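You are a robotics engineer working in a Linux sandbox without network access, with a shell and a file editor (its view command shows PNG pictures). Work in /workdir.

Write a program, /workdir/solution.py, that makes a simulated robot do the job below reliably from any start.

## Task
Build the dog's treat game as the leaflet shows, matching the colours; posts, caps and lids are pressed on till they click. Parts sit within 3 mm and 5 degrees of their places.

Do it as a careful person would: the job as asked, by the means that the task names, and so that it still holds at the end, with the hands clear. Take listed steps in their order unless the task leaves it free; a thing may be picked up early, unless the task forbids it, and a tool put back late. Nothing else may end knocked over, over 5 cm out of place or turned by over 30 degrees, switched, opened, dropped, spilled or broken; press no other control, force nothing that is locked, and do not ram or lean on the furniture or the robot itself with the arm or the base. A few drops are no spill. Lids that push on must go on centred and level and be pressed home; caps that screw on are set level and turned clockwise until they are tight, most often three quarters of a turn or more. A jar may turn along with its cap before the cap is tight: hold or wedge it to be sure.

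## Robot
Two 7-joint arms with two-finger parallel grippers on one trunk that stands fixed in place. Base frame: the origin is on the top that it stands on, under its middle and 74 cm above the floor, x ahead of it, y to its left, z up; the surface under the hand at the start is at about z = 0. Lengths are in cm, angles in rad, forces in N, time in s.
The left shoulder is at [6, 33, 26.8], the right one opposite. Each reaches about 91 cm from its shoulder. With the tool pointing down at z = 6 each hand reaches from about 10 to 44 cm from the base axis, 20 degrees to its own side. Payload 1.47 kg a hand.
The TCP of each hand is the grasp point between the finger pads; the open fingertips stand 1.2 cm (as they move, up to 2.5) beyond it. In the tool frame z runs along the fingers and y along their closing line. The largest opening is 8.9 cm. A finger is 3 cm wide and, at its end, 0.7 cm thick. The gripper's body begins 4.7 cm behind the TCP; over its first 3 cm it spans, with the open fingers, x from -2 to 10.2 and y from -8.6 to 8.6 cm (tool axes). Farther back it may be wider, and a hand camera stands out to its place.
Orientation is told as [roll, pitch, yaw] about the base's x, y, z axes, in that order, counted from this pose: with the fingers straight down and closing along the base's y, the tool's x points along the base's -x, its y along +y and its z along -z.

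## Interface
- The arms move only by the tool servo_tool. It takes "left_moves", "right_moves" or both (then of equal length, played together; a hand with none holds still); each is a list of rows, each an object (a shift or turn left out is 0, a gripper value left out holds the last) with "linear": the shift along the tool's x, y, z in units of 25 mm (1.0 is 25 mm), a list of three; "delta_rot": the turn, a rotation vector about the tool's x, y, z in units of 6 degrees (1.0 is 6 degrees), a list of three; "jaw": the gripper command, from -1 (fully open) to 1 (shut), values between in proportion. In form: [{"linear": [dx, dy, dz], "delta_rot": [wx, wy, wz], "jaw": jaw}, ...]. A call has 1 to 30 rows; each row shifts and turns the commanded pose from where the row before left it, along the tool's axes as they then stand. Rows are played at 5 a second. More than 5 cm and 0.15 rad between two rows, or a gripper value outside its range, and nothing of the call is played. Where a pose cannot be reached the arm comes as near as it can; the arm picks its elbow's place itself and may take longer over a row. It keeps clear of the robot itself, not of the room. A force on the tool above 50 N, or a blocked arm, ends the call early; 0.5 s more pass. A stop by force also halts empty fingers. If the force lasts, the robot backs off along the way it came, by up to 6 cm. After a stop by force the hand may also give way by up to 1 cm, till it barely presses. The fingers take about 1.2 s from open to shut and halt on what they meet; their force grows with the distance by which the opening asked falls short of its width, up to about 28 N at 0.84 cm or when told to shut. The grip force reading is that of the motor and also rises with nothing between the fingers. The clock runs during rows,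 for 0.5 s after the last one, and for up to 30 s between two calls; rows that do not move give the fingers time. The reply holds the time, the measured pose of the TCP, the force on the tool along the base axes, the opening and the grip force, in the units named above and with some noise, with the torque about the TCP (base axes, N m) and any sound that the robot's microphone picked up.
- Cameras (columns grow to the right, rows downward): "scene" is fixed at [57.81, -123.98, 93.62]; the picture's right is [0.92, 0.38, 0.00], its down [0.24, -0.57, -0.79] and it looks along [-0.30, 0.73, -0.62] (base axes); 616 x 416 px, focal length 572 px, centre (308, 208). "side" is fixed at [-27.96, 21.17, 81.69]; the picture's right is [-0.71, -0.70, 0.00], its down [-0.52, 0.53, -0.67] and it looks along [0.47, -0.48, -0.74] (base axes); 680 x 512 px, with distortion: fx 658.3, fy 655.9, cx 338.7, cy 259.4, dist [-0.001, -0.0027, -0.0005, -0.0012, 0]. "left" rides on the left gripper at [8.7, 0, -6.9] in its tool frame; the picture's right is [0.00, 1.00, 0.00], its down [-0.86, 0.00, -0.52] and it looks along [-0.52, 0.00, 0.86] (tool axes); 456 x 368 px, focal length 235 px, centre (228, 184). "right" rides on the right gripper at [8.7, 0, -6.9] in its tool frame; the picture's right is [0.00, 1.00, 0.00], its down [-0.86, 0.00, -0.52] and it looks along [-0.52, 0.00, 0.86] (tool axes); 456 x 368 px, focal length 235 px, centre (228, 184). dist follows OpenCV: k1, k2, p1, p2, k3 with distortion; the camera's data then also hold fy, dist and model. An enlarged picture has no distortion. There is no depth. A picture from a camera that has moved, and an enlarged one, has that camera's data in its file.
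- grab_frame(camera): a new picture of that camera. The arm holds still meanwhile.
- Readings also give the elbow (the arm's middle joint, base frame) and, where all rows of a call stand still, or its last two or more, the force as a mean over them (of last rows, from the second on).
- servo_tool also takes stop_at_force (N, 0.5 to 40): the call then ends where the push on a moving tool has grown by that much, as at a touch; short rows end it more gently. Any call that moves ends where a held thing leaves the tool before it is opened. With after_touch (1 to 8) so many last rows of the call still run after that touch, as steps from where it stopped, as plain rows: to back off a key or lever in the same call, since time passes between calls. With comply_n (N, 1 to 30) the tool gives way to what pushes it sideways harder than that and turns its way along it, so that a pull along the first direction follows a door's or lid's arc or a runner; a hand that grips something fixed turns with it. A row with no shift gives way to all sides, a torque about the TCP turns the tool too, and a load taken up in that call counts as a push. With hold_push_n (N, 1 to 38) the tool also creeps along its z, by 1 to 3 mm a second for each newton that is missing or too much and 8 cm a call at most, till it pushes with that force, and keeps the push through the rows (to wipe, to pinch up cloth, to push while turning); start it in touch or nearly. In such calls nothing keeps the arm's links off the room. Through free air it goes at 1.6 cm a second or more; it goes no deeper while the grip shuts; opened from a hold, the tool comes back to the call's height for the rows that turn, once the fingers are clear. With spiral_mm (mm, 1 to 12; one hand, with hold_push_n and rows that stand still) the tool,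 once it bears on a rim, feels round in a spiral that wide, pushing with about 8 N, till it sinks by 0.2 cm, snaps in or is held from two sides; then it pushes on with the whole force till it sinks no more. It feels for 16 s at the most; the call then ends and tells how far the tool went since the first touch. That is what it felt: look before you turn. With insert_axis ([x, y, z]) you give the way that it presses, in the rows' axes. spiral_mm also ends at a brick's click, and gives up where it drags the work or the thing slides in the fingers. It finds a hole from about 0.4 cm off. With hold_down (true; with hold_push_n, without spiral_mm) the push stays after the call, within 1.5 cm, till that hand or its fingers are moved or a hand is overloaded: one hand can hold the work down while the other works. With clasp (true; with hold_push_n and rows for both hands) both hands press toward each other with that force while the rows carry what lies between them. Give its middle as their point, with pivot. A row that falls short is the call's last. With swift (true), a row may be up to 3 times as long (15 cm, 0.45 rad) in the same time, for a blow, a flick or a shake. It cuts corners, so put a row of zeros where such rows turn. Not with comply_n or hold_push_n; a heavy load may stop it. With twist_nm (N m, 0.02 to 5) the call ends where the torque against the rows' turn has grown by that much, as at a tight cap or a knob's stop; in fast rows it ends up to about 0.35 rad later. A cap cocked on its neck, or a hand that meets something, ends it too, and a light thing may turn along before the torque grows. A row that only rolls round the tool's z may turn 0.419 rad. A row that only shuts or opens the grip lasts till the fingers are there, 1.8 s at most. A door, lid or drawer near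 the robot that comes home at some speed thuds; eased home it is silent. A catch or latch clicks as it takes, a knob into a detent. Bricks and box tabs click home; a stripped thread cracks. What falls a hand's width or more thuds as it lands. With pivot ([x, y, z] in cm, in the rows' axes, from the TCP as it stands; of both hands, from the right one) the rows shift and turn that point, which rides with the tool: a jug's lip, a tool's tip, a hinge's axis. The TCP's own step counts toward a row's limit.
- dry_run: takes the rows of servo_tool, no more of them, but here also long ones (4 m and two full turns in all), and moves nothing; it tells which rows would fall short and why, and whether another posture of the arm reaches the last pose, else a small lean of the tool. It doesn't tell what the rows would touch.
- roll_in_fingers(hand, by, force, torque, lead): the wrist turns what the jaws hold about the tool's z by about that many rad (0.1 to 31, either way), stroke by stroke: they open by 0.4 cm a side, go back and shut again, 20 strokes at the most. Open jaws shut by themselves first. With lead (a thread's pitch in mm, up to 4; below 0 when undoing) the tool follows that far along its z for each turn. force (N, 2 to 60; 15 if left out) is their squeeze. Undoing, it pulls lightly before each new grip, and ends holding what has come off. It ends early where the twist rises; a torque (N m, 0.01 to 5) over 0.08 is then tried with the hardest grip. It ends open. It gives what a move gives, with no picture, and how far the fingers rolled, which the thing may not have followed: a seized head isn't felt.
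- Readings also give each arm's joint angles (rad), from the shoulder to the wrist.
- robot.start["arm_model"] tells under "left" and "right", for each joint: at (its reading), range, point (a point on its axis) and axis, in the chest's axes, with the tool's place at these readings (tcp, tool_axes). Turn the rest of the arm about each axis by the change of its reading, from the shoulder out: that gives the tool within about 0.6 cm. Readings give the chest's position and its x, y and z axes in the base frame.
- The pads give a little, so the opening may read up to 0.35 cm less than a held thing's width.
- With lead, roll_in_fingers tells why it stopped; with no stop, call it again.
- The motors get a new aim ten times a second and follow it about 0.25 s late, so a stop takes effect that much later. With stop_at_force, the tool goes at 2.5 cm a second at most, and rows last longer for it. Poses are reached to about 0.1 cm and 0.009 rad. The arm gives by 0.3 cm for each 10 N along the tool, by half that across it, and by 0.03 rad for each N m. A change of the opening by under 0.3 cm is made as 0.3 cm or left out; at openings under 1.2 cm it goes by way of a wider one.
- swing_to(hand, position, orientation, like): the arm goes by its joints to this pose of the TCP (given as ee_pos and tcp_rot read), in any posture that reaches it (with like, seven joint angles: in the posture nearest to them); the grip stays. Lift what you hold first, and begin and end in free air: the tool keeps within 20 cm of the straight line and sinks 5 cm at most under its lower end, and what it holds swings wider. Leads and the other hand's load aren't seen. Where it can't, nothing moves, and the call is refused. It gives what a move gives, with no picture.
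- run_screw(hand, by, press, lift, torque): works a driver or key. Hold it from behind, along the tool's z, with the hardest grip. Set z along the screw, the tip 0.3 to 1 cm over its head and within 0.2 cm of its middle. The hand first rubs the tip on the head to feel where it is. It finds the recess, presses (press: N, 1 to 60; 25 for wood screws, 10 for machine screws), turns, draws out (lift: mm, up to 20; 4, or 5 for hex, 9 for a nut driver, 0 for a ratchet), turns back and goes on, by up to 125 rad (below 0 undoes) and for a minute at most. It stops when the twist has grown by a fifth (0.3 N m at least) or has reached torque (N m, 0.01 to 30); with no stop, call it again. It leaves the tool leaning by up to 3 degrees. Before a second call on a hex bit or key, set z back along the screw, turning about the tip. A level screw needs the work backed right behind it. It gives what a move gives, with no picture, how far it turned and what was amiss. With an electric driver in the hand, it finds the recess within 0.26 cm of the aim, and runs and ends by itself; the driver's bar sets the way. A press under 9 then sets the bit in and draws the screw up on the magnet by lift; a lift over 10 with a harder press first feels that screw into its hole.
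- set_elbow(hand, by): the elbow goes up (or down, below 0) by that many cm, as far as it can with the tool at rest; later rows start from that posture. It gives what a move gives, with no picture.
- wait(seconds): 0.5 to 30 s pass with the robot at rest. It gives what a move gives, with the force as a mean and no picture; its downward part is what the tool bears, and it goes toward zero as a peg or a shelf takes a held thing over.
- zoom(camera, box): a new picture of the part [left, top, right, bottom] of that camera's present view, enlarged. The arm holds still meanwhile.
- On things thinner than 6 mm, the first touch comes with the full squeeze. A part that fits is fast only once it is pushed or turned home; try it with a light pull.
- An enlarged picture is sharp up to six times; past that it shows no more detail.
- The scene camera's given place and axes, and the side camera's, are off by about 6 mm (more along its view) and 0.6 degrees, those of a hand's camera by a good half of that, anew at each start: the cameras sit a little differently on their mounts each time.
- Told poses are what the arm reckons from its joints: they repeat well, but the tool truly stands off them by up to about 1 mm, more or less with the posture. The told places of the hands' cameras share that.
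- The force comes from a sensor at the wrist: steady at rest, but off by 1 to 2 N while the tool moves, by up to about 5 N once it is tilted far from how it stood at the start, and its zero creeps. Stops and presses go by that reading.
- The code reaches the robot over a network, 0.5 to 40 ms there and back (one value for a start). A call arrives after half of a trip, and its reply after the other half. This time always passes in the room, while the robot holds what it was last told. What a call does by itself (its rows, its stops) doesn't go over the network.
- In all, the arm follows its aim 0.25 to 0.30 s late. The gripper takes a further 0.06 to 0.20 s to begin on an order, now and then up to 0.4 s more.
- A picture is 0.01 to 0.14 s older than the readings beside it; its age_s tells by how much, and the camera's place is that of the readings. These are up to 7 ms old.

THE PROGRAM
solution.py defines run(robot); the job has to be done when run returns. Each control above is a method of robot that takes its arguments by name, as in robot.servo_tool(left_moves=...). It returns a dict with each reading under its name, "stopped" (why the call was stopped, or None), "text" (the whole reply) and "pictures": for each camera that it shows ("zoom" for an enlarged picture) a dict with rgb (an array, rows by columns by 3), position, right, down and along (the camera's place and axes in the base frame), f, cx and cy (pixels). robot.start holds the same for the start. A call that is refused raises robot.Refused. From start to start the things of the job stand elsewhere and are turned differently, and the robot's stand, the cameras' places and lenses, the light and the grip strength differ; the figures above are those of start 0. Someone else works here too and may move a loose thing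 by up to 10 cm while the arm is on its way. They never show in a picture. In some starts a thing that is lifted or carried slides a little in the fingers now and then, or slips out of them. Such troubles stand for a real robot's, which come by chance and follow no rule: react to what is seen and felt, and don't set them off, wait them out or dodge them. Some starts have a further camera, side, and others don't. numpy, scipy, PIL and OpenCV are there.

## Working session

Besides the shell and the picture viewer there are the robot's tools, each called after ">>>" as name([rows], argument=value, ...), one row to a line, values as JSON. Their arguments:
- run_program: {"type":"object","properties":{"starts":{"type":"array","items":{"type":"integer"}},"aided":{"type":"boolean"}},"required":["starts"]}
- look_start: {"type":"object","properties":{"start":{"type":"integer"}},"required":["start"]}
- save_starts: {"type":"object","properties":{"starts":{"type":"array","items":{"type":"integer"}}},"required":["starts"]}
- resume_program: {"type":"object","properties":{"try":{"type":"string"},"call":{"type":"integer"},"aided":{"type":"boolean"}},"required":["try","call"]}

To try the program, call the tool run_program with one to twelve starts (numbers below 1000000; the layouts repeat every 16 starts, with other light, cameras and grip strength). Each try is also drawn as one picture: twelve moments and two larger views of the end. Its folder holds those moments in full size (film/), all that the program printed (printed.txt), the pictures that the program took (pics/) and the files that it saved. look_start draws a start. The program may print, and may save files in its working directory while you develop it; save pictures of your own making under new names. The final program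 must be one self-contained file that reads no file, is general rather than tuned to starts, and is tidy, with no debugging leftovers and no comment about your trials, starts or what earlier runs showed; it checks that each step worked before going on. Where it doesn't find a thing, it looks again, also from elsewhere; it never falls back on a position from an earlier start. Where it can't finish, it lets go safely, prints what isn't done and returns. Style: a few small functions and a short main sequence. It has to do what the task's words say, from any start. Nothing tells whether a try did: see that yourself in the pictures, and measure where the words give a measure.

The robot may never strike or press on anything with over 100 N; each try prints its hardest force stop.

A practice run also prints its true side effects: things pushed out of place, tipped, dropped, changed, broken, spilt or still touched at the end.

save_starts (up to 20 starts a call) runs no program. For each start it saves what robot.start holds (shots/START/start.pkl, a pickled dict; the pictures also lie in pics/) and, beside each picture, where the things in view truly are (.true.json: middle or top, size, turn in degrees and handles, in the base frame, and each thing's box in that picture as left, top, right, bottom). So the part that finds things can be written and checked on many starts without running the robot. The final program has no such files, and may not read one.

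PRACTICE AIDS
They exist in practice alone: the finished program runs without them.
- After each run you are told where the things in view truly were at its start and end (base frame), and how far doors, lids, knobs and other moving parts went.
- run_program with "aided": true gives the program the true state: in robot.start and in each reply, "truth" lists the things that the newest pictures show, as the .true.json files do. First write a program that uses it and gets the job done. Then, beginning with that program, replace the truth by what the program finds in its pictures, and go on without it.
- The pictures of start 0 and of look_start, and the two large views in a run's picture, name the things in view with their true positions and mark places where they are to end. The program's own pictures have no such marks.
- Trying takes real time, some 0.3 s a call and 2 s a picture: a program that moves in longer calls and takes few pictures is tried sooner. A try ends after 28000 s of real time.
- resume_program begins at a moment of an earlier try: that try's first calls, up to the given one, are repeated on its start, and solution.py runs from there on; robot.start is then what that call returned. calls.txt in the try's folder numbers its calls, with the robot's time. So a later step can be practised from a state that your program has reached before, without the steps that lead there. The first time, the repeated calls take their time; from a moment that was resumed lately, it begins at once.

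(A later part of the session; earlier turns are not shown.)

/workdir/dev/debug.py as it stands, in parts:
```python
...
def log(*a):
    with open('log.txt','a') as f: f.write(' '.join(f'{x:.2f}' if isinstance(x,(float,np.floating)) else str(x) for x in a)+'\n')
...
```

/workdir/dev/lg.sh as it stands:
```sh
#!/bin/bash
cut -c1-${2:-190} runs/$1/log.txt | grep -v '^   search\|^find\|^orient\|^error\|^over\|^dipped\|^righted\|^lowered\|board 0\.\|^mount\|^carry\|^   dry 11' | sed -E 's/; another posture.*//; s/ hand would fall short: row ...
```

>>> run_program(starts=[1,8,9,10,13,14,19,20,23,28], aided=true)

```text
start 1: the program ran to its end; ended at 1503 s after 952 calls; force stops 0; side effects: none; picture: runs/057_start1/film.png
truly, at the start (base frame, cm): treat game board middle [30.5, -23.7, 1.4], turned -73.0 degrees; green cup middle [28.2, -47.1, 2.3], turned 91.0 degrees; green cup middle [41.0, -48.0, 2.3], turned 95.0 degrees; green cup middle [41.3, -65.7, 2.3], turned 118.0 degrees; treat tube middle [15.3, -50.3, 5.0], turned -53.0 degrees; treat tube middle [15.8, -61.8, 5.0], turned -63.0 degrees; red post middle [9.2, 11.3, 6.0], turned -66.0 degrees; red post cap middle [25.6, 14.7, 1.0], turned -115.0 degrees; yellow post middle [22.2, 8.5, 6.0], turned -125.0 degrees; yellow post cap middle [29.5, 4.0, 1.0], turned -86.0 degrees; blue post middle [22.5, 2.6, 6.0], turned -61.0 degrees; blue post cap middle [28.0, -3.0, 1.0], turned -90.0 degrees; orange lid middle [43.2, -1.9, 0.8], turned 94.0 degrees; orange lid middle [32.9, 12.1, 0.8], turned 86.0 degrees
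truly, at the end (base frame, cm): treat game board middle [30.5, -23.7, 1.4], turned -73.0 degrees; green cup middle [29.3, -34.2, 4.2], turned -98.0 degrees; green cup middle [23.4, -15.8, 4.2], turned -24.0 degrees; green cup middle [26.3, -25.0, 4.2], turned -54.0 degrees; treat tube middle [35.8, -27.0, 9.1], turned 107.0 degrees; treat tube middle [33.0, -18.0, 9.1], turned 107.0 degrees; red post middle [31.5, -13.4, 6.9], turned -73.0 degrees; red post cap middle [31.5, -13.4, 12.7], turned 18.0 degrees; yellow post middle [34.3, -22.5, 6.9], turned 107.0 degrees; yellow post cap middle [34.3, -22.5, 12.7], turned -73.0 degrees; blue post middle [37.2, -31.7, 6.9], turned -73.0 degrees; blue post cap middle [37.2, -31.7, 12.7], turned 107.0 degrees; orange lid middle [35.8, -27.0, 13.8], turned -49.0 degrees; orange lid middle [33.0, -18.0, 13.8], turned 136.0 degrees
tube: test drop
red cap: test drop
orange lid: test drop
orange lid: stopped in row 23 (right hand): the force on the tool changed by as much as was asked; the commanded pose now lies on the row's line, as far along as the tool got
green cup: test drop
The game is built.

start 8: the program ran to its end; ended at 1967 s after 1267 calls; force stops 0; side effects: none; picture: runs/057_start8/film.png
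truly, at the start (base frame, cm): treat game board middle [33.7, -28.7, 1.4], turned -82.0 degrees; green cup middle [36.4, -49.2, 2.3], turned 66.0 degrees; green cup middle [27.5, -59.3, 2.3], turned 87.0 degrees; green cup middle [40.4, -69.9, 2.3], turned 67.0 degrees; treat tube middle [16.1, -47.7, 5.0], turned -77.0 degrees; treat tube middle [17.1, -66.2, 5.0], turned -73.0 degrees; red post middle [18.1, 9.3, 6.0], turned -126.0 degrees; red post cap middle [26.8, 10.2, 1.0], turned -113.0 degrees; yellow post middle [19.6, -1.5, 6.0], turned -72.0 degrees; yellow post cap middle [31.8, 1.9, 1.0], turned -71.0 degrees; blue post middle [19.6, -8.9, 6.0], turned -110.0 degrees; blue post cap middle [31.1, -8.4, 1.0], turned -93.0 degrees; orange lid middle [39.3, -5.9, 0.8], turned 95.0 degrees; orange lid middle [42.4, 8.1, 0.8], turned 99.0 degrees; leaflet middle [60.8, -19.7, 13.3], turned -78.0 degrees
truly, at the end (base frame, cm): treat game board middle [33.5, -28.7, 1.4], turned -82.0 degrees; green cup middle [27.8, -19.7, 4.2], turned -96.0 degrees; green cup middle [30.5, -38.9, 4.2], turned 2.0 degrees; green cup middle [29.1, -29.3, 4.2], turned -103.0 degrees; treat tube middle [38.2, -32.8, 9.1], turned -82.0 degrees; treat tube middle [36.8, -23.5, 9.1], turned 98.0 degrees; red post middle [36.1, -18.6, 6.9], turned 98.0 degrees; red post cap middle [36.1, -18.7, 12.8], turned -82.0 degrees; yellow post middle [37.5, -28.2, 6.9], turned -82.0 degrees; yellow post cap middle [37.5, -28.2, 12.7], turned -82.0 degrees; blue post middle [38.8, -37.7, 6.9], turned 98.0 degrees; blue post cap middle [38.8, -37.7, 12.7], turned -82.0 degrees; orange lid middle [36.8, -23.5, 13.8], turned 157.0 degrees; orange lid middle [38.2, -32.8, 13.8], turned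 -19.0 degrees
tube: test drop
yellow cap: test drop
yellow cap: it is not where it was
yellow cap: it is not where it was
yellow cap: stopped in row 5 (right hand): the held thing left the tool; the commanded pose is now the measured one
blue cap: test drop
green cup: test drop
green cup: test drop
The game is built.

start 9: the program ran to its end; ended at 1795 s after 1152 calls; force stops 0; side effects: none; picture: runs/057_start9/film.png
truly, at the start (base frame, cm): treat game board middle [30.5, -23.7, 1.4], turned -65.0 degrees; green cup middle [35.3, -45.9, 2.3], turned 59.0 degrees; green cup middle [42.7, -54.3, 2.3], turned 80.0 degrees; green cup middle [40.4, -64.8, 2.3], turned 73.0 degrees; treat tube middle [20.0, -48.1, 5.0], turned -56.0 degrees; treat tube middle [21.4, -62.2, 5.0], turned -77.0 degrees; red post middle [9.9, 0.2, 6.0], turned -96.0 degrees; red post cap middle [19.6, 15.5, 1.0], turned -74.0 degrees; yellow post middle [11.4, 5.5, 6.0], turned -101.0 degrees; yellow post cap middle [22.1, 9.0, 1.0], turned -86.0 degrees; blue post middle [11.4, -11.7, 6.0], turned -68.0 degrees; blue post cap middle [15.6, -2.6, 1.0], turned -88.0 degrees; orange lid middle [37.4, -0.4, 0.8], turned 92.0 degrees; orange lid middle [46.2, 1.2, 0.8], turned 77.0 degrees; leaflet middle [62.1, -24.0, 13.3], turned -90.0 degrees
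truly, at the end (base frame, cm): treat game board middle [30.6, -23.8, 1.4], turned -66.0 degrees; green cup middle [30.7, -34.4, 4.2], turned -44.0 degrees; green cup middle [22.6, -16.8, 4.2], turned -87.0 degrees; green cup middle [26.6, -25.6, 4.2], turned -13.0 degrees; treat tube middle [36.3, -26.7, 9.1], turned -66.0 degrees; treat tube middle [32.4, -18.0, 9.1], turned -66.0 degrees; red post middle [30.3, -13.4, 6.9], turned -66.0 degrees; red post cap middle [30.3, -13.4, 12.7], turned 114.0 degrees; yellow post middle [34.3, -22.2, 6.9], turned 114.0 degrees; yellow post cap middle [34.2, -22.2, 12.8], turned 115.0 degrees; blue post middle [38.2, -30.9, 6.9], turned 114.0 degrees; blue post cap middle [38.2, -31.0, 12.8], turned 114.0 degrees; orange lid middle [32.4, -18.0, 13.8], turned -95.0 degrees; orange lid middle [36.3, -26.7, 13.8], turned 84.0 degrees
tube: test drop
tube: stopped in row 7 (right hand): the force on the tool changed by as much as was asked; the commanded pose now lies on the row's line, as far along as the tool got
blue cap: test drop
orange lid: test drop
orange lid: test drop
orange lid: it did not stand up
green cup: test drop
The game is built.

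start 10: the program ran to its end; ended at 3476 s after 2160 calls; force stops 0; side effects: none; picture: runs/057_start10/film.png
truly, at the start (base frame, cm): treat game board middle [23.7, -23.0, 1.4], turned -81.0 degrees; green cup middle [29.2, -43.3, 2.3], turned 101.0 degrees; green cup middle [35.5, -56.5, 2.3], turned 71.0 degrees; green cup middle [30.6, -66.9, 2.3], turned 81.0 degrees; treat tube middle [18.5, -46.7, 5.0], turned -70.0 degrees; treat tube middle [21.7, -64.3, 5.0], turned -118.0 degrees; red post middle [17.4, 15.8, 6.0], turned -114.0 degrees; red post cap middle [15.8, 6.2, 1.0], turned -51.0 degrees; yellow post middle [8.7, 2.8, 6.0], turned -57.0 degrees; yellow post cap middle [24.3, 4.5, 1.0], turned -85.0 degrees; blue post middle [12.5, -3.2, 6.0], turned -115.0 degrees; blue post cap middle [20.0, -1.6, 1.0], turned -84.0 degrees; orange lid middle [43.5, -0.8, 0.8], turned 98.0 degrees; orange lid middle [26.5, 14.3, 0.8], turned 107.0 degrees; leaflet middle [62.0, -23.5, 13.3], turned -98.0 degrees
truly, at the end (base frame, cm): treat game board middle [24.4, -22.6, 1.4], turned -78.0 degrees; green cup middle [29.2, -43.3, 2.3], turned 101.0 degrees; green cup middle [22.3, -32.5, 3.8], turned -158.0 degrees; green cup middle [18.0, -14.1, 4.2], turned -103.0 degrees; treat tube middle [29.2, -26.5, 9.1], turned -78.0 degrees; treat tube middle [27.3, -17.2, 9.1], turned 102.0 degrees; red post middle [26.3, -12.4, 6.9], turned -78.0 degrees; red post cap middle [26.3, -12.4, 12.7], turned -78.0 degrees; yellow post middle [28.3, -21.7, 6.9], turned -78.0 degrees; yellow post cap middle [28.3, -21.7, 12.7], turned -78.0 degrees; blue post middle [30.2, -31.1, 6.9], turned 101.0 degrees; blue post cap middle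 [30.2, -31.1, 12.7], turned 12.0 degrees; orange lid middle [27.3, -17.2, 13.8], turned 161.0 degrees; orange lid middle [29.3, -26.4, 13.8], turned -107.0 degrees
tube: test drop
tube: test drop
tube: the fingers closed to 5.2 cm
blue cap: test drop
orange lid: test drop
orange lid: test drop
orange lid: it slipped out of the fingers
orange lid: it slipped out of the fingers
green cup: test drop
green cup: test drop
green cup: it is not where it was
green cup: it is not where it was
green cup: it is not where it was
green cup: it is not where it was
green cup: it is not where it was
green cup: it is not where it was
green cup: it did not stand up
green cup: stopped in row 4 (right hand): the force on the tool changed by as much as was asked; the commanded pose now lies on the row's line, as far along as the tool got
green cup: stopped in row 12 (right hand): the force on the tool changed by as much as was asked; the commanded pose now lies on the row's line, as far along as the tool got
green cup: it was not made out
green cup: the fingers closed to 0.0 cm
Not done: green cup, green cup

start 13: the program ran to its end; ended at 1700 s after 1175 calls; force stops 1, the hardest at 70 N; side effects: none; picture: runs/057_start13/film.png
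truly, at the start (base frame, cm): treat game board middle [25.8, -22.1, 1.4], turned -92.0 degrees; green cup middle [36.2, -43.4, 2.3], turned 86.0 degrees; green cup middle [31.0, -56.7, 2.3], turned 86.0 degrees; green cup middle [30.9, -68.7, 2.3], turned 93.0 degrees; treat tube middle [19.6, -45.2, 5.0], turned -87.0 degrees; treat tube middle [22.0, -57.2, 5.0], turned -82.0 degrees; red post middle [8.4, 6.3, 6.0], turned -56.0 degrees; red post cap middle [17.0, 7.8, 1.0], turned -98.0 degrees; yellow post middle [9.1, -7.3, 6.0], turned -124.0 degrees; yellow post cap middle [20.1, -3.2, 1.0], turned -94.0 degrees; blue post middle [8.5, -15.0, 6.0], turned -67.0 degrees; blue post cap middle [29.9, 1.0, 1.0], turned -88.0 degrees; orange lid middle [41.3, 2.3, 0.8], turned 72.0 degrees; orange lid middle [40.3, 10.6, 0.8], turned 64.0 degrees; leaflet middle [55.0, -24.6, 13.3], turned -81.0 degrees
truly, at the end (base frame, cm): treat game board middle [18.1, -15.5, 1.4], turned -9.0 degrees; green cup middle [36.2, -43.4, 2.3], turned 86.0 degrees; green cup middle [27.7, -61.6, 2.3], turned 77.0 degrees; green cup middle [30.9, -68.7, 2.3], turned 93.0 degrees; treat tube middle [14.1, -10.8, 9.1], turned 171.0 degrees; treat tube middle [23.6, -12.2, 9.2], turned -9.0 degrees; red post middle [9.2, -10.0, 6.9], turned -9.0 degrees; red post cap middle [9.2, -10.0, 12.7], turned -9.0 degrees; yellow post middle [18.7, -11.5, 6.9], turned -9.0 degrees; yellow post cap middle [18.7, -11.5, 12.9], turned 170.0 degrees; blue post middle [28.2, -13.0, 6.9], turned -10.0 degrees; blue post cap middle [28.2, -13.0, 12.7], turned -9.0 degrees; orange lid middle [14.1, -10.8, 13.8], turned -119.0 degrees; orange lid middle [22.7, -9.7, 14.9], turned -5.0 degrees
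tube: test drop
yellow cap: test drop
orange lid: test drop
orange lid: it is not where it was
orange lid: it is not where it was
orange lid: test drop
orange lid: it slipped out of the fingers
orange lid: it does not sit in its place
orange lid: it is stuck
orange lid: it is stuck
orange lid: it is stuck
orange lid: it is stuck
orange lid: it is stuck
orange lid: it is stuck
orange lid: it is stuck
orange lid: it is stuck
Not done: orange lid, green cup, green cup, green cup

start 14: the program ran to its end; ended at 1697 s after 1113 calls; force stops 0; side effects: none; picture: runs/057_start14/film.png
truly, at the start (base frame, cm): treat game board middle [24.0, -26.5, 1.4], turned -92.0 degrees; green cup middle [38.2, -35.4, 2.3], turned 62.0 degrees; green cup middle [39.3, -44.3, 2.3], turned 94.0 degrees; green cup middle [33.6, -66.3, 2.3], turned 117.0 degrees; treat tube middle [16.7, -48.6, 5.0], turned -58.0 degrees; treat tube middle [14.0, -62.6, 5.0], turned -85.0 degrees; red post middle [12.4, 9.9, 6.0], turned -83.0 degrees; red post cap middle [21.5, 11.0, 1.0], turned -113.0 degrees; yellow post middle [9.3, -6.2, 6.0], turned -61.0 degrees; yellow post cap middle [41.3, -6.8, 1.0], turned -77.0 degrees; blue post middle [15.0, -7.2, 6.0], turned -61.0 degrees; blue post cap middle [22.6, -6.9, 1.0], turned -103.0 degrees; orange lid middle [37.5, 2.9, 0.8], turned 98.0 degrees; orange lid middle [46.2, 9.8, 0.8], turned 105.0 degrees; leaflet middle [59.2, -32.8, 13.3], turned -83.0 degrees
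truly, at the end (base frame, cm): treat game board middle [23.7, -26.3, 1.4], turned -91.0 degrees; green cup middle [19.6, -16.6, 4.2], turned 108.0 degrees; green cup middle [19.3, -26.1, 4.2], turned -141.0 degrees; green cup middle [19.4, -35.8, 4.2], turned -141.0 degrees; treat tube middle [27.7, -31.1, 9.1], turned 89.0 degrees; treat tube middle [27.8, -21.7, 9.1], turned 89.0 degrees; red post middle [27.9, -16.7, 6.9], turned -91.0 degrees; red post cap middle [27.9, -16.7, 12.7], turned -91.0 degrees; yellow post middle [27.7, -26.3, 6.9], turned -92.0 degrees; yellow post cap middle [27.7, -26.3, 12.7], turned -1.0 degrees; blue post middle [27.6, -35.9, 6.9], turned 89.0 degrees; blue post cap middle [27.6, -35.9, 12.7], turned 179.0 degrees; orange lid middle [27.8, -21.7, 13.8], turned -67.0 degrees; orange lid middle [27.7, -31.1, 13.8], turned 140.0 degrees
tube: test drop
tube: stopped in row 4 (right hand): the force on the tool changed by as much as was asked; the commanded pose now lies on the row's line, as far along as the tool got
red cap: test drop
blue cap: test drop
orange lid: test drop
green cup: test drop
green cup: test drop
green cup: it slipped out of the fingers
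green cup: test drop
The game is built.

start 19: the program ran to its end; ended at 1640 s after 1112 calls; force stops 0; side effects: none; picture: runs/057_start19/film.png
truly, at the start (base frame, cm): treat game board middle [45.2, -0.8, 1.4], turned -178.0 degrees; green cup middle [22.8, -10.5, 2.3], turned 19.0 degrees; green cup middle [20.9, -0.6, 2.3], turned 19.0 degrees; green cup middle [5.1, 9.0, 2.3], turned -20.0 degrees; treat tube middle [22.2, 13.1, 5.0], turned 158.0 degrees; treat tube middle [12.1, 20.8, 5.0], turned 178.0 degrees; red post middle [69.6, 23.4, 6.0], turned -176.0 degrees; red post cap middle [71.7, 12.4, 1.0], turned -146.0 degrees; yellow post middle [79.2, 10.2, 6.0], turned 150.0 degrees; yellow post cap middle [79.0, 3.6, 1.0], turned 159.0 degrees; blue post middle [61.4, 17.6, 6.0], turned 154.0 degrees; blue post cap middle [65.3, 5.8, 1.0], turned 179.0 degrees; orange lid middle [69.0, -0.8, 0.8], turned -6.0 degrees; orange lid middle [79.7, -6.1, 0.8], turned -12.0 degrees; leaflet middle [55.3, -25.9, 13.3], turned -167.0 degrees
truly, at the end (base frame, cm): treat game board middle [45.2, -0.8, 1.4], turned -177.0 degrees; green cup middle [35.5, 3.1, 4.2], turned -22.0 degrees; green cup middle [54.7, 3.8, 4.2], turned 138.0 degrees; green cup middle [45.0, 3.6, 4.2], turned -23.0 degrees; treat tube middle [50.4, -4.6, 9.1], turned -177.0 degrees; treat tube middle [40.6, -5.1, 9.1], turned -177.0 degrees; red post middle [55.0, -4.4, 6.9], turned -177.0 degrees; red post cap middle [55.0, -4.4, 12.7], turned -87.0 degrees; yellow post middle [45.4, -4.8, 6.9], turned -177.0 degrees; yellow post cap middle [45.4, -4.8, 12.7], turned -177.0 degrees; blue post middle [35.8, -5.3, 6.9], turned -177.0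 degrees; blue post cap middle [35.8, -5.3, 12.7], turned -88.0 degrees; orange lid middle [50.4, -4.6, 13.8], turned -23.0 degrees; orange lid middle [40.6, -5.1, 13.8], turned 109.0 degrees
blue post: test drop
tube: test drop
tube: stopped in row 6 (left hand): the force on the tool changed by as much as was asked; the commanded pose now lies on the row's line, as far along as the tool got
tube: test drop
tube: stopped in row 5 (left hand): the force on the tool changed by as much as was asked; the commanded pose now lies on the row's line, as far along as the tool got
tube: the fingers closed to 6.2 cm
red cap: it is not where it was
orange lid: test drop
green cup: test drop
The game is built.

start 20: the program ran to its end; ended at 1963 s after 1282 calls; force stops 0; side effects: none; picture: runs/057_start20/film.png
truly, at the start (base frame, cm): treat game board middle [25.8, -26.7, 1.4], turned -81.0 degrees; green cup middle [37.3, -48.9, 2.3], turned 88.0 degrees; green cup middle [29.9, -55.5, 2.3], turned 114.0 degrees; green cup middle [24.7, -64.4, 2.3], turned 61.0 degrees; treat tube middle [17.4, -49.6, 5.0], turned -98.0 degrees; treat tube middle [14.2, -62.3, 5.0], turned -99.0 degrees; red post middle [12.4, 8.0, 6.0], turned -99.0 degrees; red post cap middle [17.8, 0.6, 1.0], turned -62.0 degrees; yellow post middle [10.2, -5.2, 6.0], turned -94.0 degrees; yellow post cap middle [16.3, -6.3, 1.0], turned -71.0 degrees; blue post middle [10.3, -10.4, 6.0], turned -86.0 degrees; blue post cap middle [34.3, -6.1, 1.0], turned -54.0 degrees; orange lid middle [27.3, 5.5, 0.8], turned 71.0 degrees; orange lid middle [39.3, 1.0, 0.8], turned 81.0 degrees; leaflet middle [57.6, -24.0, 13.3], turned -82.0 degrees
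truly, at the end (base frame, cm): treat game board middle [25.6, -26.4, 1.4], turned -81.0 degrees; green cup middle [19.9, -17.6, 4.2], turned -91.0 degrees; green cup middle [21.3, -27.1, 4.2], turned 98.0 degrees; green cup middle [22.9, -36.5, 4.2], turned -21.0 degrees; treat tube middle [30.3, -30.4, 9.1], turned -81.0 degrees; treat tube middle [28.8, -21.0, 9.1], turned -81.0 degrees; red post middle [28.0, -16.3, 6.9], turned -81.0 degrees; red post cap middle [28.0, -16.3, 12.7], turned -171.0 degrees; yellow post middle [29.5, -25.7, 6.9], turned -81.0 degrees; yellow post cap middle [29.5, -25.7, 12.8], turned -81.0 degrees; blue post middle [31.1, -35.2, 6.9], turned 99.0 degrees; blue post cap middle [31.1, -35.2, 12.7], turned -170.0 degrees; orange lid middle [28.8, -21.0, 13.8], turned -127.0 degrees; orange lid middle [30.3, -30.4, 13.8], turned 105.0 degrees
tube: test drop
tube: the fingers closed to 6.3 cm
red cap: test drop
orange lid: test drop
orange lid: test drop
green cup: test drop
green cup: test drop
green cup: it is not where it was
green cup: it is not where it was
The game is built.

start 23: the program ran to its end; ended at 1748 s after 1137 calls; force stops 1, the hardest at 50 N; side effects: none; picture: runs/057_start23/film.png
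truly, at the start (base frame, cm): treat game board middle [24.6, -23.3, 1.4], turned -103.0 degrees; green cup middle [33.8, -45.8, 2.3], turned 106.0 degrees; green cup middle [22.3, -47.2, 2.3], turned 97.0 degrees; green cup middle [39.9, -58.5, 2.3], turned 108.0 degrees; treat tube middle [14.1, -49.5, 5.0], turned -105.0 degrees; treat tube middle [21.9, -62.7, 5.0], turned -78.0 degrees; red post middle [12.3, 11.4, 6.0], turned -73.0 degrees; red post cap middle [23.7, 15.0, 1.0], turned -122.0 degrees; yellow post middle [11.7, 2.5, 6.0], turned -120.0 degrees; yellow post cap middle [41.4, -5.9, 1.0], turned -70.0 degrees; blue post middle [21.4, -2.9, 6.0], turned -90.0 degrees; blue post cap middle [29.1, -0.6, 1.0], turned -88.0 degrees; orange lid middle [43.2, 2.1, 0.8], turned 85.0 degrees; orange lid middle [33.4, 10.6, 0.8], turned 118.0 degrees; leaflet middle [59.7, -24.2, 13.3], turned -93.0 degrees
truly, at the end (base frame, cm): treat game board middle [24.7, -22.9, 1.4], turned -103.0 degrees; green cup middle [20.6, -21.9, 4.2], turned -125.0 degrees; green cup middle [18.3, -31.3, 4.2], turned -28.0 degrees; green cup middle [22.7, -12.5, 4.2], turned -79.0 degrees; treat tube middle [27.5, -28.6, 9.1], turned -103.0 degrees; treat tube middle [29.7, -19.2, 9.1], turned 77.0 degrees; red post middle [30.8, -14.5, 6.9], turned -104.0 degrees; red post cap middle [30.8, -14.5, 12.7], turned -104.0 degrees; yellow post middle [28.6, -23.8, 6.9], turned 77.0 degrees; yellow post cap middle [28.6, -23.8, 12.7], turned -103.0 degrees; blue post middle [26.4, -33.2, 6.9], turned -103.0 degrees; blue post cap middle [26.4, -33.2, 12.7], turned 77.0 degrees; orange lid middle [27.5, -28.6, 13.8], turned 114.0 degrees; orange lid middle [29.7, -19.2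, 13.8], turned 146.0 degrees
blue post: test drop
tube: test drop
tube: it slipped out of the fingers
tube: it did not go in
blue cap: test drop
orange lid: test drop
orange lid: test drop
The game is built.

start 28: the program ran to its end; ended at 1158 s after 779 calls; force stops 0; side effects: red post was dropped, not set down; treat tube0 was dropped, not set down; treat tube1 was dropped, not set down; picture: runs/057_start28/film.png
truly, at the start (base frame, cm): treat game board middle [24.1, -23.1, 1.4], turned -79.0 degrees; green cup middle [30.7, -44.8, 2.3], turned 97.0 degrees; green cup middle [31.8, -56.4, 2.3], turned 90.0 degrees; green cup middle [42.1, -64.8, 2.3], turned 105.0 degrees; treat tube middle [21.9, -48.2, 5.0], turned -98.0 degrees; treat tube middle [13.6, -63.8, 5.0], turned -114.0 degrees; red post middle [10.1, 0.3, 6.0], turned -111.0 degrees; red post cap middle [24.1, 13.2, 1.0], turned -93.0 degrees; yellow post middle [17.0, 8.7, 6.0], turned -114.0 degrees; yellow post cap middle [29.3, 3.3, 1.0], turned -63.0 degrees; blue post middle [17.6, -0.8, 6.0], turned -77.0 degrees; blue post cap middle [39.2, -9.8, 1.0], turned -109.0 degrees; orange lid middle [47.8, -3.0, 0.8], turned 78.0 degrees; orange lid middle [37.2, 14.5, 0.8], turned 83.0 degrees; leaflet middle [56.5, -37.3, 13.3], turned -107.0 degrees
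truly, at the end (base frame, cm): treat game board middle [24.0, -23.1, 1.4], turned -79.0 degrees; green cup middle [21.7, -33.5, 4.2], turned 84.0 degrees; green cup middle [17.7, -14.4, 4.2], turned -73.0 degrees; green cup middle [19.8, -23.9, 4.2], turned 89.0 degrees; treat tube middle [28.9, -27.1, 9.1], turned 101.0 degrees; treat tube middle [27.0, -17.6, 9.1], turned 101.0 degrees; red post middle [26.0, -12.9, 6.9], turned -79.0 degrees; red post cap middle [26.0, -12.9, 12.7], turned -79.0 degrees; yellow post middle [27.9, -22.3, 6.9], turned -79.0 degrees; yellow post cap middle [27.9, -22.3, 12.7], turned 11.0 degrees; blue post middle [29.8, -31.7, 6.9], turned -79.0 degrees; blue post cap middle [29.8, -31.7, 12.7], turned -169.0 degrees; orange lid middle [27.0, -17.6, 13.8], turned 155.0 degrees; orange lid middle [28.9, -27.1, 13.8], turned 113.0 degrees
red post: test drop
blue post: it slipped out of the fingers
tube: test drop
tube: test drop
The game is built.
```

```bash
cd /workdir && cp dev/final_v7.py solution.py; bash dev/lg.sh 057_start28 150 | grep -A3 "DROP" | grep -v "=====\|TROUBLE"; echo; grep -h "^DROP" runs/057_start{1,8,9,14}/log.txt | cut -c1-60 | paste - - -; echo; for s in 13 23; do echo "--- $s"; bash dev/lg.sh 057_start$s 170 | grep -B9 -A5 "passed its limit" | head -24; grep -B3 -A2 "passed its limit" runs/057_start$s/moves.txt | cut -c1-170; done
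```

```text
DROP red post 29 [ 26.03 -12.95 26.04]
fit#5 t=142.0 red post 0.94 [ 36.36 -11.15 1.63] 85.46 [ 32.96 -16.1 1.66][ 43.02 82.08 -43.47]
 truth red post [-0.14 -0.05 0.13] 90 90
--
DROP tube 8 [ 21.95 -59.07 26.22]
fit#32 t=495.5 tube 0.83 [ 20.79 -60.06 5.09] 94.68 [ 20.77 -60.05 0.09][ 0.18 0.1 94.68]
 truth treat tube [-0.01 0.14 0.09] 0 0
--
DROP tube 26 [ 29.21 -33.58 26.26]
fit#40 t=602.7 tube 0.70 [ 24.09 -47.75 2.31] -52.33 [ 27.99 -44.66 2.72][-82.58 -32.41 48.41]
 truth treat tube [-0.11 0.05 0.11] 90 95

DROP tube 16 [ 34.2  -34.14  26.06]	DROP red cap 2 [25.62 14.61 17.79]	DROP orange lid 19 [ 35.6  -27.23  24.99]
DROP green cup 7 [ 28.99 -43.81  23.35]	DROP tube 9 [ 31.12 -42.65  26.35]	DROP yellow cap 21 [ 37.33 -28.29  22.13]
DROP blue cap 15 [ 39.39 -30.16  21.7 ]	DROP green cup 3 [ 40.26 -70.01  23.26]	DROP green cup 0 [ 27.52 -59.3   14.57]
DROP tube 21 [ 37.   -38.5   26.13]	DROP blue cap 10 [25.62 -7.77 21.14]	DROP orange lid 7 [36.89 -5.14 21.7 ]
DROP orange lid 10 [45.38 -8.34 21.89]	DROP green cup 8 [ 33.62 -42.25  23.21]	DROP tube 3 [ 14.2  -62.54  26.17]
DROP red cap 4 [22.79  9.15 20.95]	DROP blue cap 16 [ 30.5  -23.78  21.64]	DROP orange lid 10 [ 34.49 -10.46  22.9 ]
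DROP green cup 20 [ 26.22 -18.91  23.41]	DROP green cup 1 [ 38.46 -44.57  18.1 ]	DROP green cup 17 [ 28.25 -45.84  23.96]

--- 13
last look 0.94 0.09
set down [ 0.03 -0.01 0.31] [ 0.59 0.41 -0.24 2.45 1.23 1.23 -2.85]
plan orange lid left 1.93 build [36.26 -0.9 2.51 -0.23 0. -0. ] [64.34 -1.2 15.53 -0.41 0. -0. ]
fit#84 t=1240.2 orange lid 0.94 [28.53 4.43 0.75] 147.04
plan orange lid left -8.06 build [36.39 -0.9 2.51 -0.2 0. -0. ] [64.36 -1.19 15.56 -0.41 0. 0. ]
last look 0.97 0.14
fit#85 t=1259.4 orange lid 0.86 [ 29.66 -26.86 23.39] 118.06 [ 0. -0.04 2.38][ -0.16 -0.08 -150.23] [-0.01 0.01 2.52][ 0.11 -0.19 -150.19]
fit#87 t=1259.4 tube 0.79 [ 29.72 -26.74 9.11] -91.68 [-0.11 0.07 0.03][0.21 0.15 0.1 ]
pressed 22 0.93 0
 ! t=1284.3 stopped in row 11 (left hand): the force on the tool passed its limit at 70 N (the readings are from after the []
pressed 32 -0.01 0
pressed 40 -2.00 0
fit#89 t=1289.5 orange lid 0.00 [ 29.69 -26.83 13.8 ] 118.22
TROUBLE 8 t=1289.5 orange lid it does not sit in its place
fit#92 t=1315.0 orange lid 0.92 [ 22.09 -12.94 15.11] 0.18 [ 22.17 -12.74 14.39][15.29 -6.93 1.11]
t=1275.3 left p=[29.61, -26.84, 23.18] F=[0.3, -0.5, -0.2] gap=2.24 q=[1.389, 0.654, -0.311, 1.138, 0.187, 1.377, -0.501] el=[11.51, 11.89, 47.0]  []
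t=1278.0 left p=[29.32, -27.01, 19.09] F=[0.3, -0.3, 0.2] gap=2.24 q=[1.391, 0.672, -0.293, 1.225, 0.19, 1.279, -0.503] el=[11.49, 11.5, 46.61]  []
t=1281.7 left p=[29.46, -27.1, 17.96] F=[0.6, -0.6, 1.7] gap=2.16 q=[1.381, 0.665, -0.279, 1.269, 0.194, 1.225, -0.51] el=[11.6, 11.6, 46.79] stopped in row 16 (left hand
t=1284.3 left p=[29.84, -26.89, 17.02] F=[1.4, -0.8, 0.8] gap=2.57 q=[1.372, 0.677, -0.274, 1.272, 0.197, 1.218, -0.506] el=[11.81, 11.4, 46.51] stopped in row 11 (left h
t=1286.8 left p=[29.04, -27.1, 15.03] F=[0.0, -0.3, -0.1] gap=2.16 q=[1.395, 0.693, -0.272, 1.306, 0.173, 1.173, -0.492] el=[11.41, 10.98, 46.1]  ['stops so far: 1, the h
t=1288.3 left p=[29.46, -26.96, 23.01] F=[0.6, -0.7, -0.2] gap=2.16 q=[1.358, 0.654, -0.258, 1.133, 0.159, 1.375, -0.487] el=[11.9, 11.9, 47.01]  ['stops so far: 1, the h
--- 23
plan blue cap right -8.87 build [39.66 0.95 2.65 0.65 0. 0. ] [20.36 -0.01 14.36 1.35 0. -0. ]
last look 1.00 0.09
 ! t=1088.7 ['heard: thud']
DROP blue cap 11 [ 32.74 -19.39 21.46]
TROUBLE 5 t=1091.3 blue cap test drop
fit#79 t=1115.5 blue cap 0.87 [ 37.85 -16.73 1.01] 50.75 [ 37.85 -16.71 2.01][ -1.07 -0.51 -50.75]
 truth blue post cap [ 0.05 -0.03 0.01] 180 179
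===== blue cap
plan blue cap right 19.91 drag [35.36 0.43 5.4 1.3 0.58 -0.16] [34.2 0.06 5.4 1.67 0.6 0.06]
 ! t=1138.0 stopped in row 25 (right hand): the force on the tool passed its limit at 50 N (the readings are from after th []
slid [-0.36 3.46 -1.73]
fit#81 t=1166.1 blue cap 0.75 [ 39.71 -26.76 1.02] 50.62 [ 39.67 -26.76 2.02][ -0.72 2.33 -50.59]
 truth blue post cap [ 0.01 -0.06 0.02] 180 178
plan blue cap right 42.56 stand [34.29 0.18 2.65 0.7 -0. -0. ] [36. 0.18 2.65 1.3 0. -0. ]
fit#82 t=1176.1 blue cap 1.00 [ 39.62 -26.78 0.99] 50.46
t=1123.0 right p=[31.58, -3.84, 36.07] F=[-0.3, -0.4, -0.1] gap=0.0 q=[0.443, -0.468, 0.396, 2.119, 0.016, 1.297, -0.035] el=[-2.91, -35.01, 55.1]  []
t=1128.2 right p=[38.98, -23.18, 12.79] F=[-0.2, -0.2, -0.6] gap=0.0 q=[0.604, -0.209, -0.63, 2.604, 0.611, 0.913, -2.171] el=[6.19, -36.6, 56.31]  []
t=1132.6 right p=[38.02, -18.08, 5.46] F=[0.0, -0.6, -0.5] gap=0.0 q=[0.724, 0.04, -0.555, 2.63, 1.014, 0.757, -2.419] el=[12.08, -31.3, 55.88]  []
t=1138.0 right p=[39.78, -27.49, 3.67] F=[-1.0, -1.7, 2.5] gap=0.0 q=[0.538, 0.182, -0.66, 2.538, 0.925, 0.908, -2.615] el=[15.72, -30.99, 54.9] stopped in row 25 (right 
t=1140.0 right p=[39.76, -27.51, 3.67] F=[-0.2, -0.7, -0.5] gap=0.0 q=[0.538, 0.182, -0.66, 2.539, 0.925, 0.908, -2.615] el=[15.72, -30.99, 54.9]  ['stops so far: 1, the 
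t=1141.2 right p=[40.16, -29.79, 7.02] F=[-0.3, -0.6, -0.8] gap=0.0 q=[0.51, 0.077, -0.714, 2.522, 0.761, 0.963, -2.519] el=[13.11, -32.98, 55.69]  ['stops so far: 1, the
```

```bash
cd /workdir && grep -A26 "^fit#85" runs/057_start13/log.txt | grep -v "search\|^find" | cut -c1-170; awk -F'[= ]' '$2>1259 && $2<1289' runs/057_start13/moves.txt | cut -c1-150; python3 - <<'EOF'
import cv2,numpy as np
ims=[cv2.imread(f'runs/057_start13/fit{n:03d}.jpg') for n in (84,85,87,89,91,92)]
cv2.imwrite('dev/a.png',np.vstack([np.hstack(ims[:3]),np.hstack(ims[3:])]))
EOF
```

```text
fit#85 t=1259.4 orange lid 0.86 [ 29.66 -26.86  23.39] 118.06 [ 0.   -0.04  2.38][  -0.16   -0.08 -150.23] [-0.01  0.01  2.52][   0.11   -0.19 -150.19]
fit#86 t=1259.4 board 0.97 [ 25.84 -21.91   1.47] -91.78
fit#87 t=1259.4 tube 0.79 [ 29.72 -26.74   9.11] -91.68 [-0.11  0.07  0.03][0.21 0.15 0.1 ]
over [-1.  0.  0.] [-2.66  0.38  4.28] [-0.1  -6.51  0.01]
dipped [-1.  0.  0.] [-2.43 -0.32 -1.82] [-0.1  -6.51  0.01]
righted [-1.  0.  0.] [1.48 0.96 1.19] [-0.05 -0.2  -0.11]
lowered [-1.  0.  0.] [ 2.54 -2.6  -6.93] [-0.23 -0.55 -0.4 ]
pressed 22 0.93 0
   ! t=1284.3 stopped in row 11 (left hand): the force on the tool passed its limit at 70 N (the readings are from after the []
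pressed 32 -0.01 0
pressed 40 -2.00 0
fit#88 t=1289.5 board 0.06 [ 25.89 -21.3    1.48] -86.41
fit#89 t=1289.5 orange lid 0.00 [ 29.69 -26.83  13.8 ] 118.22
TROUBLE 8 t=1289.5 orange lid it does not sit in its place
fit#90 t=1300.8 board 0.09 [ 26.57 -20.89   1.78] -89.48
fit#91 t=1300.8 board 0.91 [ 17.24 -17.85   1.52] -14.88
orient orange lid [ 0.    0.   -0.09 -0.08]
fit#92 t=1315.0 orange lid 0.92 [ 22.09 -12.94  15.11] 0.18 [ 22.17 -12.74  14.39][15.29 -6.93  1.11]
    truth orange lid [-0.01  0.06  0.01] 17 17
error orange lid [-0.77  2.34  1.25] [15.04 -6.76  0.99]
===== orange lid
plan orange lid left 1.98 build [48.89 -1.24 17.17 -0.75 -0.    0.  ] [50.96 -1.24 15.91  0.94  0.24 -0.17]
t=1259.4 left p=[29.63, -26.86, 25.03] F=[0.3, -0.1, -0.2] gap=5.05 q=[1.386, 0.661, -0.325, 1.073, 0.201, 1.435, -0.501] el=[11.71, 11.7, 46.9]  []
t=1261.7 left p=[29.66, -26.28, 18.77] F=[0.2, -0.7, -0.4] gap=5.05 q=[1.412, 0.545, -0.304, 1.466, 0.22, 1.054, -0.543] el=[10.61, 13.99, 49.32]  []
t=1263.0 left p=[29.7, -26.21, 17.13] F=[0.3, -0.4, -0.1] gap=5.05 q=[1.429, 0.564, -0.332, 1.489, 0.26, 1.026, -0.571] el=[10.51, 13.61, 48.89]  []
t=1265.4 left p=[29.63, -26.23, 16.52] F=[0.0, 0.1, 1.0] gap=5.05 q=[1.428, 0.567, -0.326, 1.497, 0.262, 1.011, -0.571] el=[10.5, 13.48, 48.8] stopped
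t=1268.1 left p=[29.73, -26.9, 16.59] F=[-1.3, 1.4, 4.8] gap=5.05 q=[1.415, 0.681, -0.328, 1.292, 0.218, 1.199, -0.525] el=[11.11, 11.2, 46.51]  []
t=1270.5 left p=[29.37, -26.98, 15.79] F=[-5.5, 4.1, 15.4] gap=5.05 q=[1.417, 0.681, -0.319, 1.314, 0.222, 1.173, -0.529] el=[11.11, 11.2, 46.51]  []
t=1272.4 left p=[29.35, -26.94, 15.79] F=[0.1, -0.5, -0.1] gap=6.24 q=[1.415, 0.677, -0.318, 1.318, 0.22, 1.171, -0.527] el=[11.1, 11.28, 46.5]  []
t=1274.0 left p=[29.6, -26.82, 23.23] F=[0.3, -0.5, -0.1] gap=6.24 q=[1.389, 0.653, -0.312, 1.138, 0.187, 1.377, -0.501] el=[11.51, 11.89, 47.0]  []
t=1275.3 left p=[29.61, -26.84, 23.18] F=[0.3, -0.5, -0.2] gap=2.24 q=[1.389, 0.654, -0.311, 1.138, 0.187, 1.377, -0.501] el=[11.51, 11.89, 47.0]  []
t=1278.0 left p=[29.32, -27.01, 19.09] F=[0.3, -0.3, 0.2] gap=2.24 q=[1.391, 0.672, -0.293, 1.225, 0.19, 1.279, -0.503] el=[11.49, 11.5, 46.61]  []
t=1281.7 left p=[29.46, -27.1, 17.96] F=[0.6, -0.6, 1.7] gap=2.16 q=[1.381, 0.665, -0.279, 1.269, 0.194, 1.225, -0.51] el=[11.6, 11.6, 46.79] stopped 
t=1284.3 left p=[29.84, -26.89, 17.02] F=[1.4, -0.8, 0.8] gap=2.57 q=[1.372, 0.677, -0.274, 1.272, 0.197, 1.218, -0.506] el=[11.81, 11.4, 46.51] stopp
t=1286.8 left p=[29.04, -27.1, 15.03] F=[0.0, -0.3, -0.1] gap=2.16 q=[1.395, 0.693, -0.272, 1.306, 0.173, 1.173, -0.492] el=[11.41, 10.98, 46.1]  ['st
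t=1288.3 left p=[29.46, -26.96, 23.01] F=[0.6, -0.7, -0.2] gap=2.16 q=[1.358, 0.654, -0.258, 1.133, 0.159, 1.375, -0.487] el=[11.9, 11.9, 47.01]  ['st
```

View /workdir/dev/a.png

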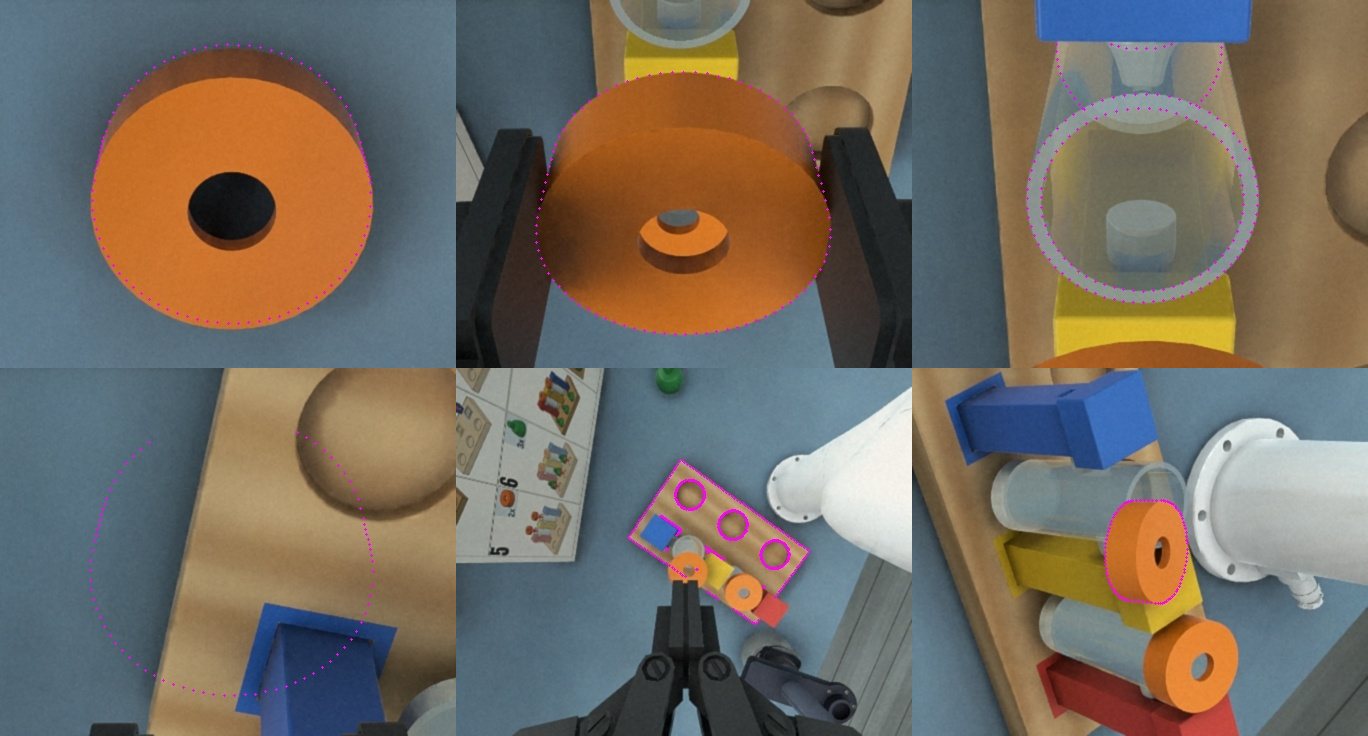

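```bash
cd /workdir && cat > dev/t48.py <<'EOF'
import glob,re,collections,numpy as np
np.set_printoptions(precision=2,suppress=True,linewidth=200)
D=collections.defaultdict(list)
for f in glob.glob('runs/0[3-9]*/log.txt'):
    part=None; rec={}
    for l in open(f):
        w=l.split()
        if l.startswith('plan'): part=[x for x in w[1:3] if x in('post','tube','cap','lid','cup')][0]; side='left' if ' left ' in l else 'right'
        if w and w[0] in('dipped','righted','lowered'):
            v=[float(x) for x in re.findall(r'\[([^\]]*)\]',l)[1].split()]; rec[w[0]]=v
        if l.startswith('pressed'):
            D[part,'press',int(w[1]),int(w[3])>0].append((float(w[2]),f.split('/')[1],side,rec.get('dipped',[0]*3)[2],rec.get('righted',[0]*3)[2],rec.get('lowered')))
for k in sorted(D):
    a=np.array([x[0] for x in D[k]]); print(k,len(a),np.percentile(a,[0,5,50,95,100]))
for part in('post','cap','lid'):
    L=D[part,'press',22,False]
    for x in sorted(L)[-5:]: print(part,x)
    A=D[part,'press',22,False]+D[part,'press',22,True]
    print(part,'dip',np.percentile([x[3] for x in A],[0,5,50,95,100]),'righted',np.percentile([x[4] for x in A],[0,5,50,95,100]),'low',np.percentile([x[5][2] for x in A if x[5]],[0,5,50,95,100]),'side',np.percentile([np.hypot(*x[5][:2]) for x in A if x[5]],[0,50,95,99,100]))
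EOF
python3 dev/t48.py
```

```text
('cap', 'press', 22, False) 42 [0.06 0.08 0.17 0.2  0.24]
('cap', 'press', 22, True) 78 [-0.02  0.    0.07  0.18  0.21]
('cap', 'press', 32, True) 42 [0.01 0.01 0.06 0.1  0.12]
('lid', 'press', 22, False) 7 [0.1  0.11 0.16 0.7  0.93]
('lid', 'press', 22, True) 79 [-0.03 -0.01  0.03  0.14  0.19]
('lid', 'press', 32, False) 4 [-0.01  0.01  0.17  0.22  0.22]
('lid', 'press', 32, True) 3 [-0.11 -0.1  -0.01  0.06  0.07]
('lid', 'press', 40, False) 4 [-2.   -1.68  0.13  0.16  0.16]
('post', 'press', 22, False) 1 [0.05 0.05 0.05 0.05 0.05]
('post', 'press', 22, True) 165 [-0.06  0.    0.05  0.12  0.17]
('post', 'press', 32, False) 1 [0.04 0.04 0.04 0.04 0.04]
('post', 'press', 40, False) 1 [0.04 0.04 0.04 0.04 0.04]
post (0.05, '050_start13', 'right', 0, 0, None)
post dip [-9.77 -4.52 -3.56 -2.47  1.11] righted [-10.16  -5.14  -4.27  -2.41   0.62] low [-22.39 -18.   -17.39 -16.82 -13.86] side [0.12 0.92 1.66 2.26 2.33]
cap (0.19, '055_start4', 'right', -2.58, -2.5, [-0.08, -0.46, -11.42])
cap (0.19, '055_start50', 'left', -3.21, -4.71, [-1.05, 0.38, -11.15])
cap (0.2, '037_start108', 'right', -3.25, -4.6, [-0.68, -0.29, -11.52])
cap (0.21, '057_start14', 'right', -2.89, -2.11, [0.63, -0.24, -11.16])
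cap (0.24, '057_start14', 'right', -2.41, -2.3, [-1.1, 0.04, -10.6])
cap dip [-3.49 -3.26 -2.39 -1.18 -0.19] righted [-4.71 -3.78 -2.31 -0.95  0.81] low [-11.87 -11.62 -10.93  -9.42  -9.11] side [0.07 0.6  1.22 1.43 1.48]
lid (0.13, '057_start20', 'left', -1.94, -2.56, [0.69, 0.4, -8.64])
lid (0.16, '037_start109', 'right', -2.32, -2.19, [-0.32, 0.63, -8.73])
lid (0.17, '037_start109', 'right', -2.32, -2.19, [-0.32, 0.63, -8.73])
lid (0.18, '037_start106', 'right', -1.5, -1.12, [-0.36, 0.63, -7.86])
lid (0.93, '057_start13', 'left', -1.82, 1.19, [2.54, -2.6, -6.93])
lid dip [-3.02 -2.87 -2.2  -1.25 -0.59] righted [-4.65 -3.68 -2.26 -0.94  1.19] low [-9.38 -9.21 -8.75 -7.92 -6.04] side [0.1  1.18 1.85 2.63 3.63]
```

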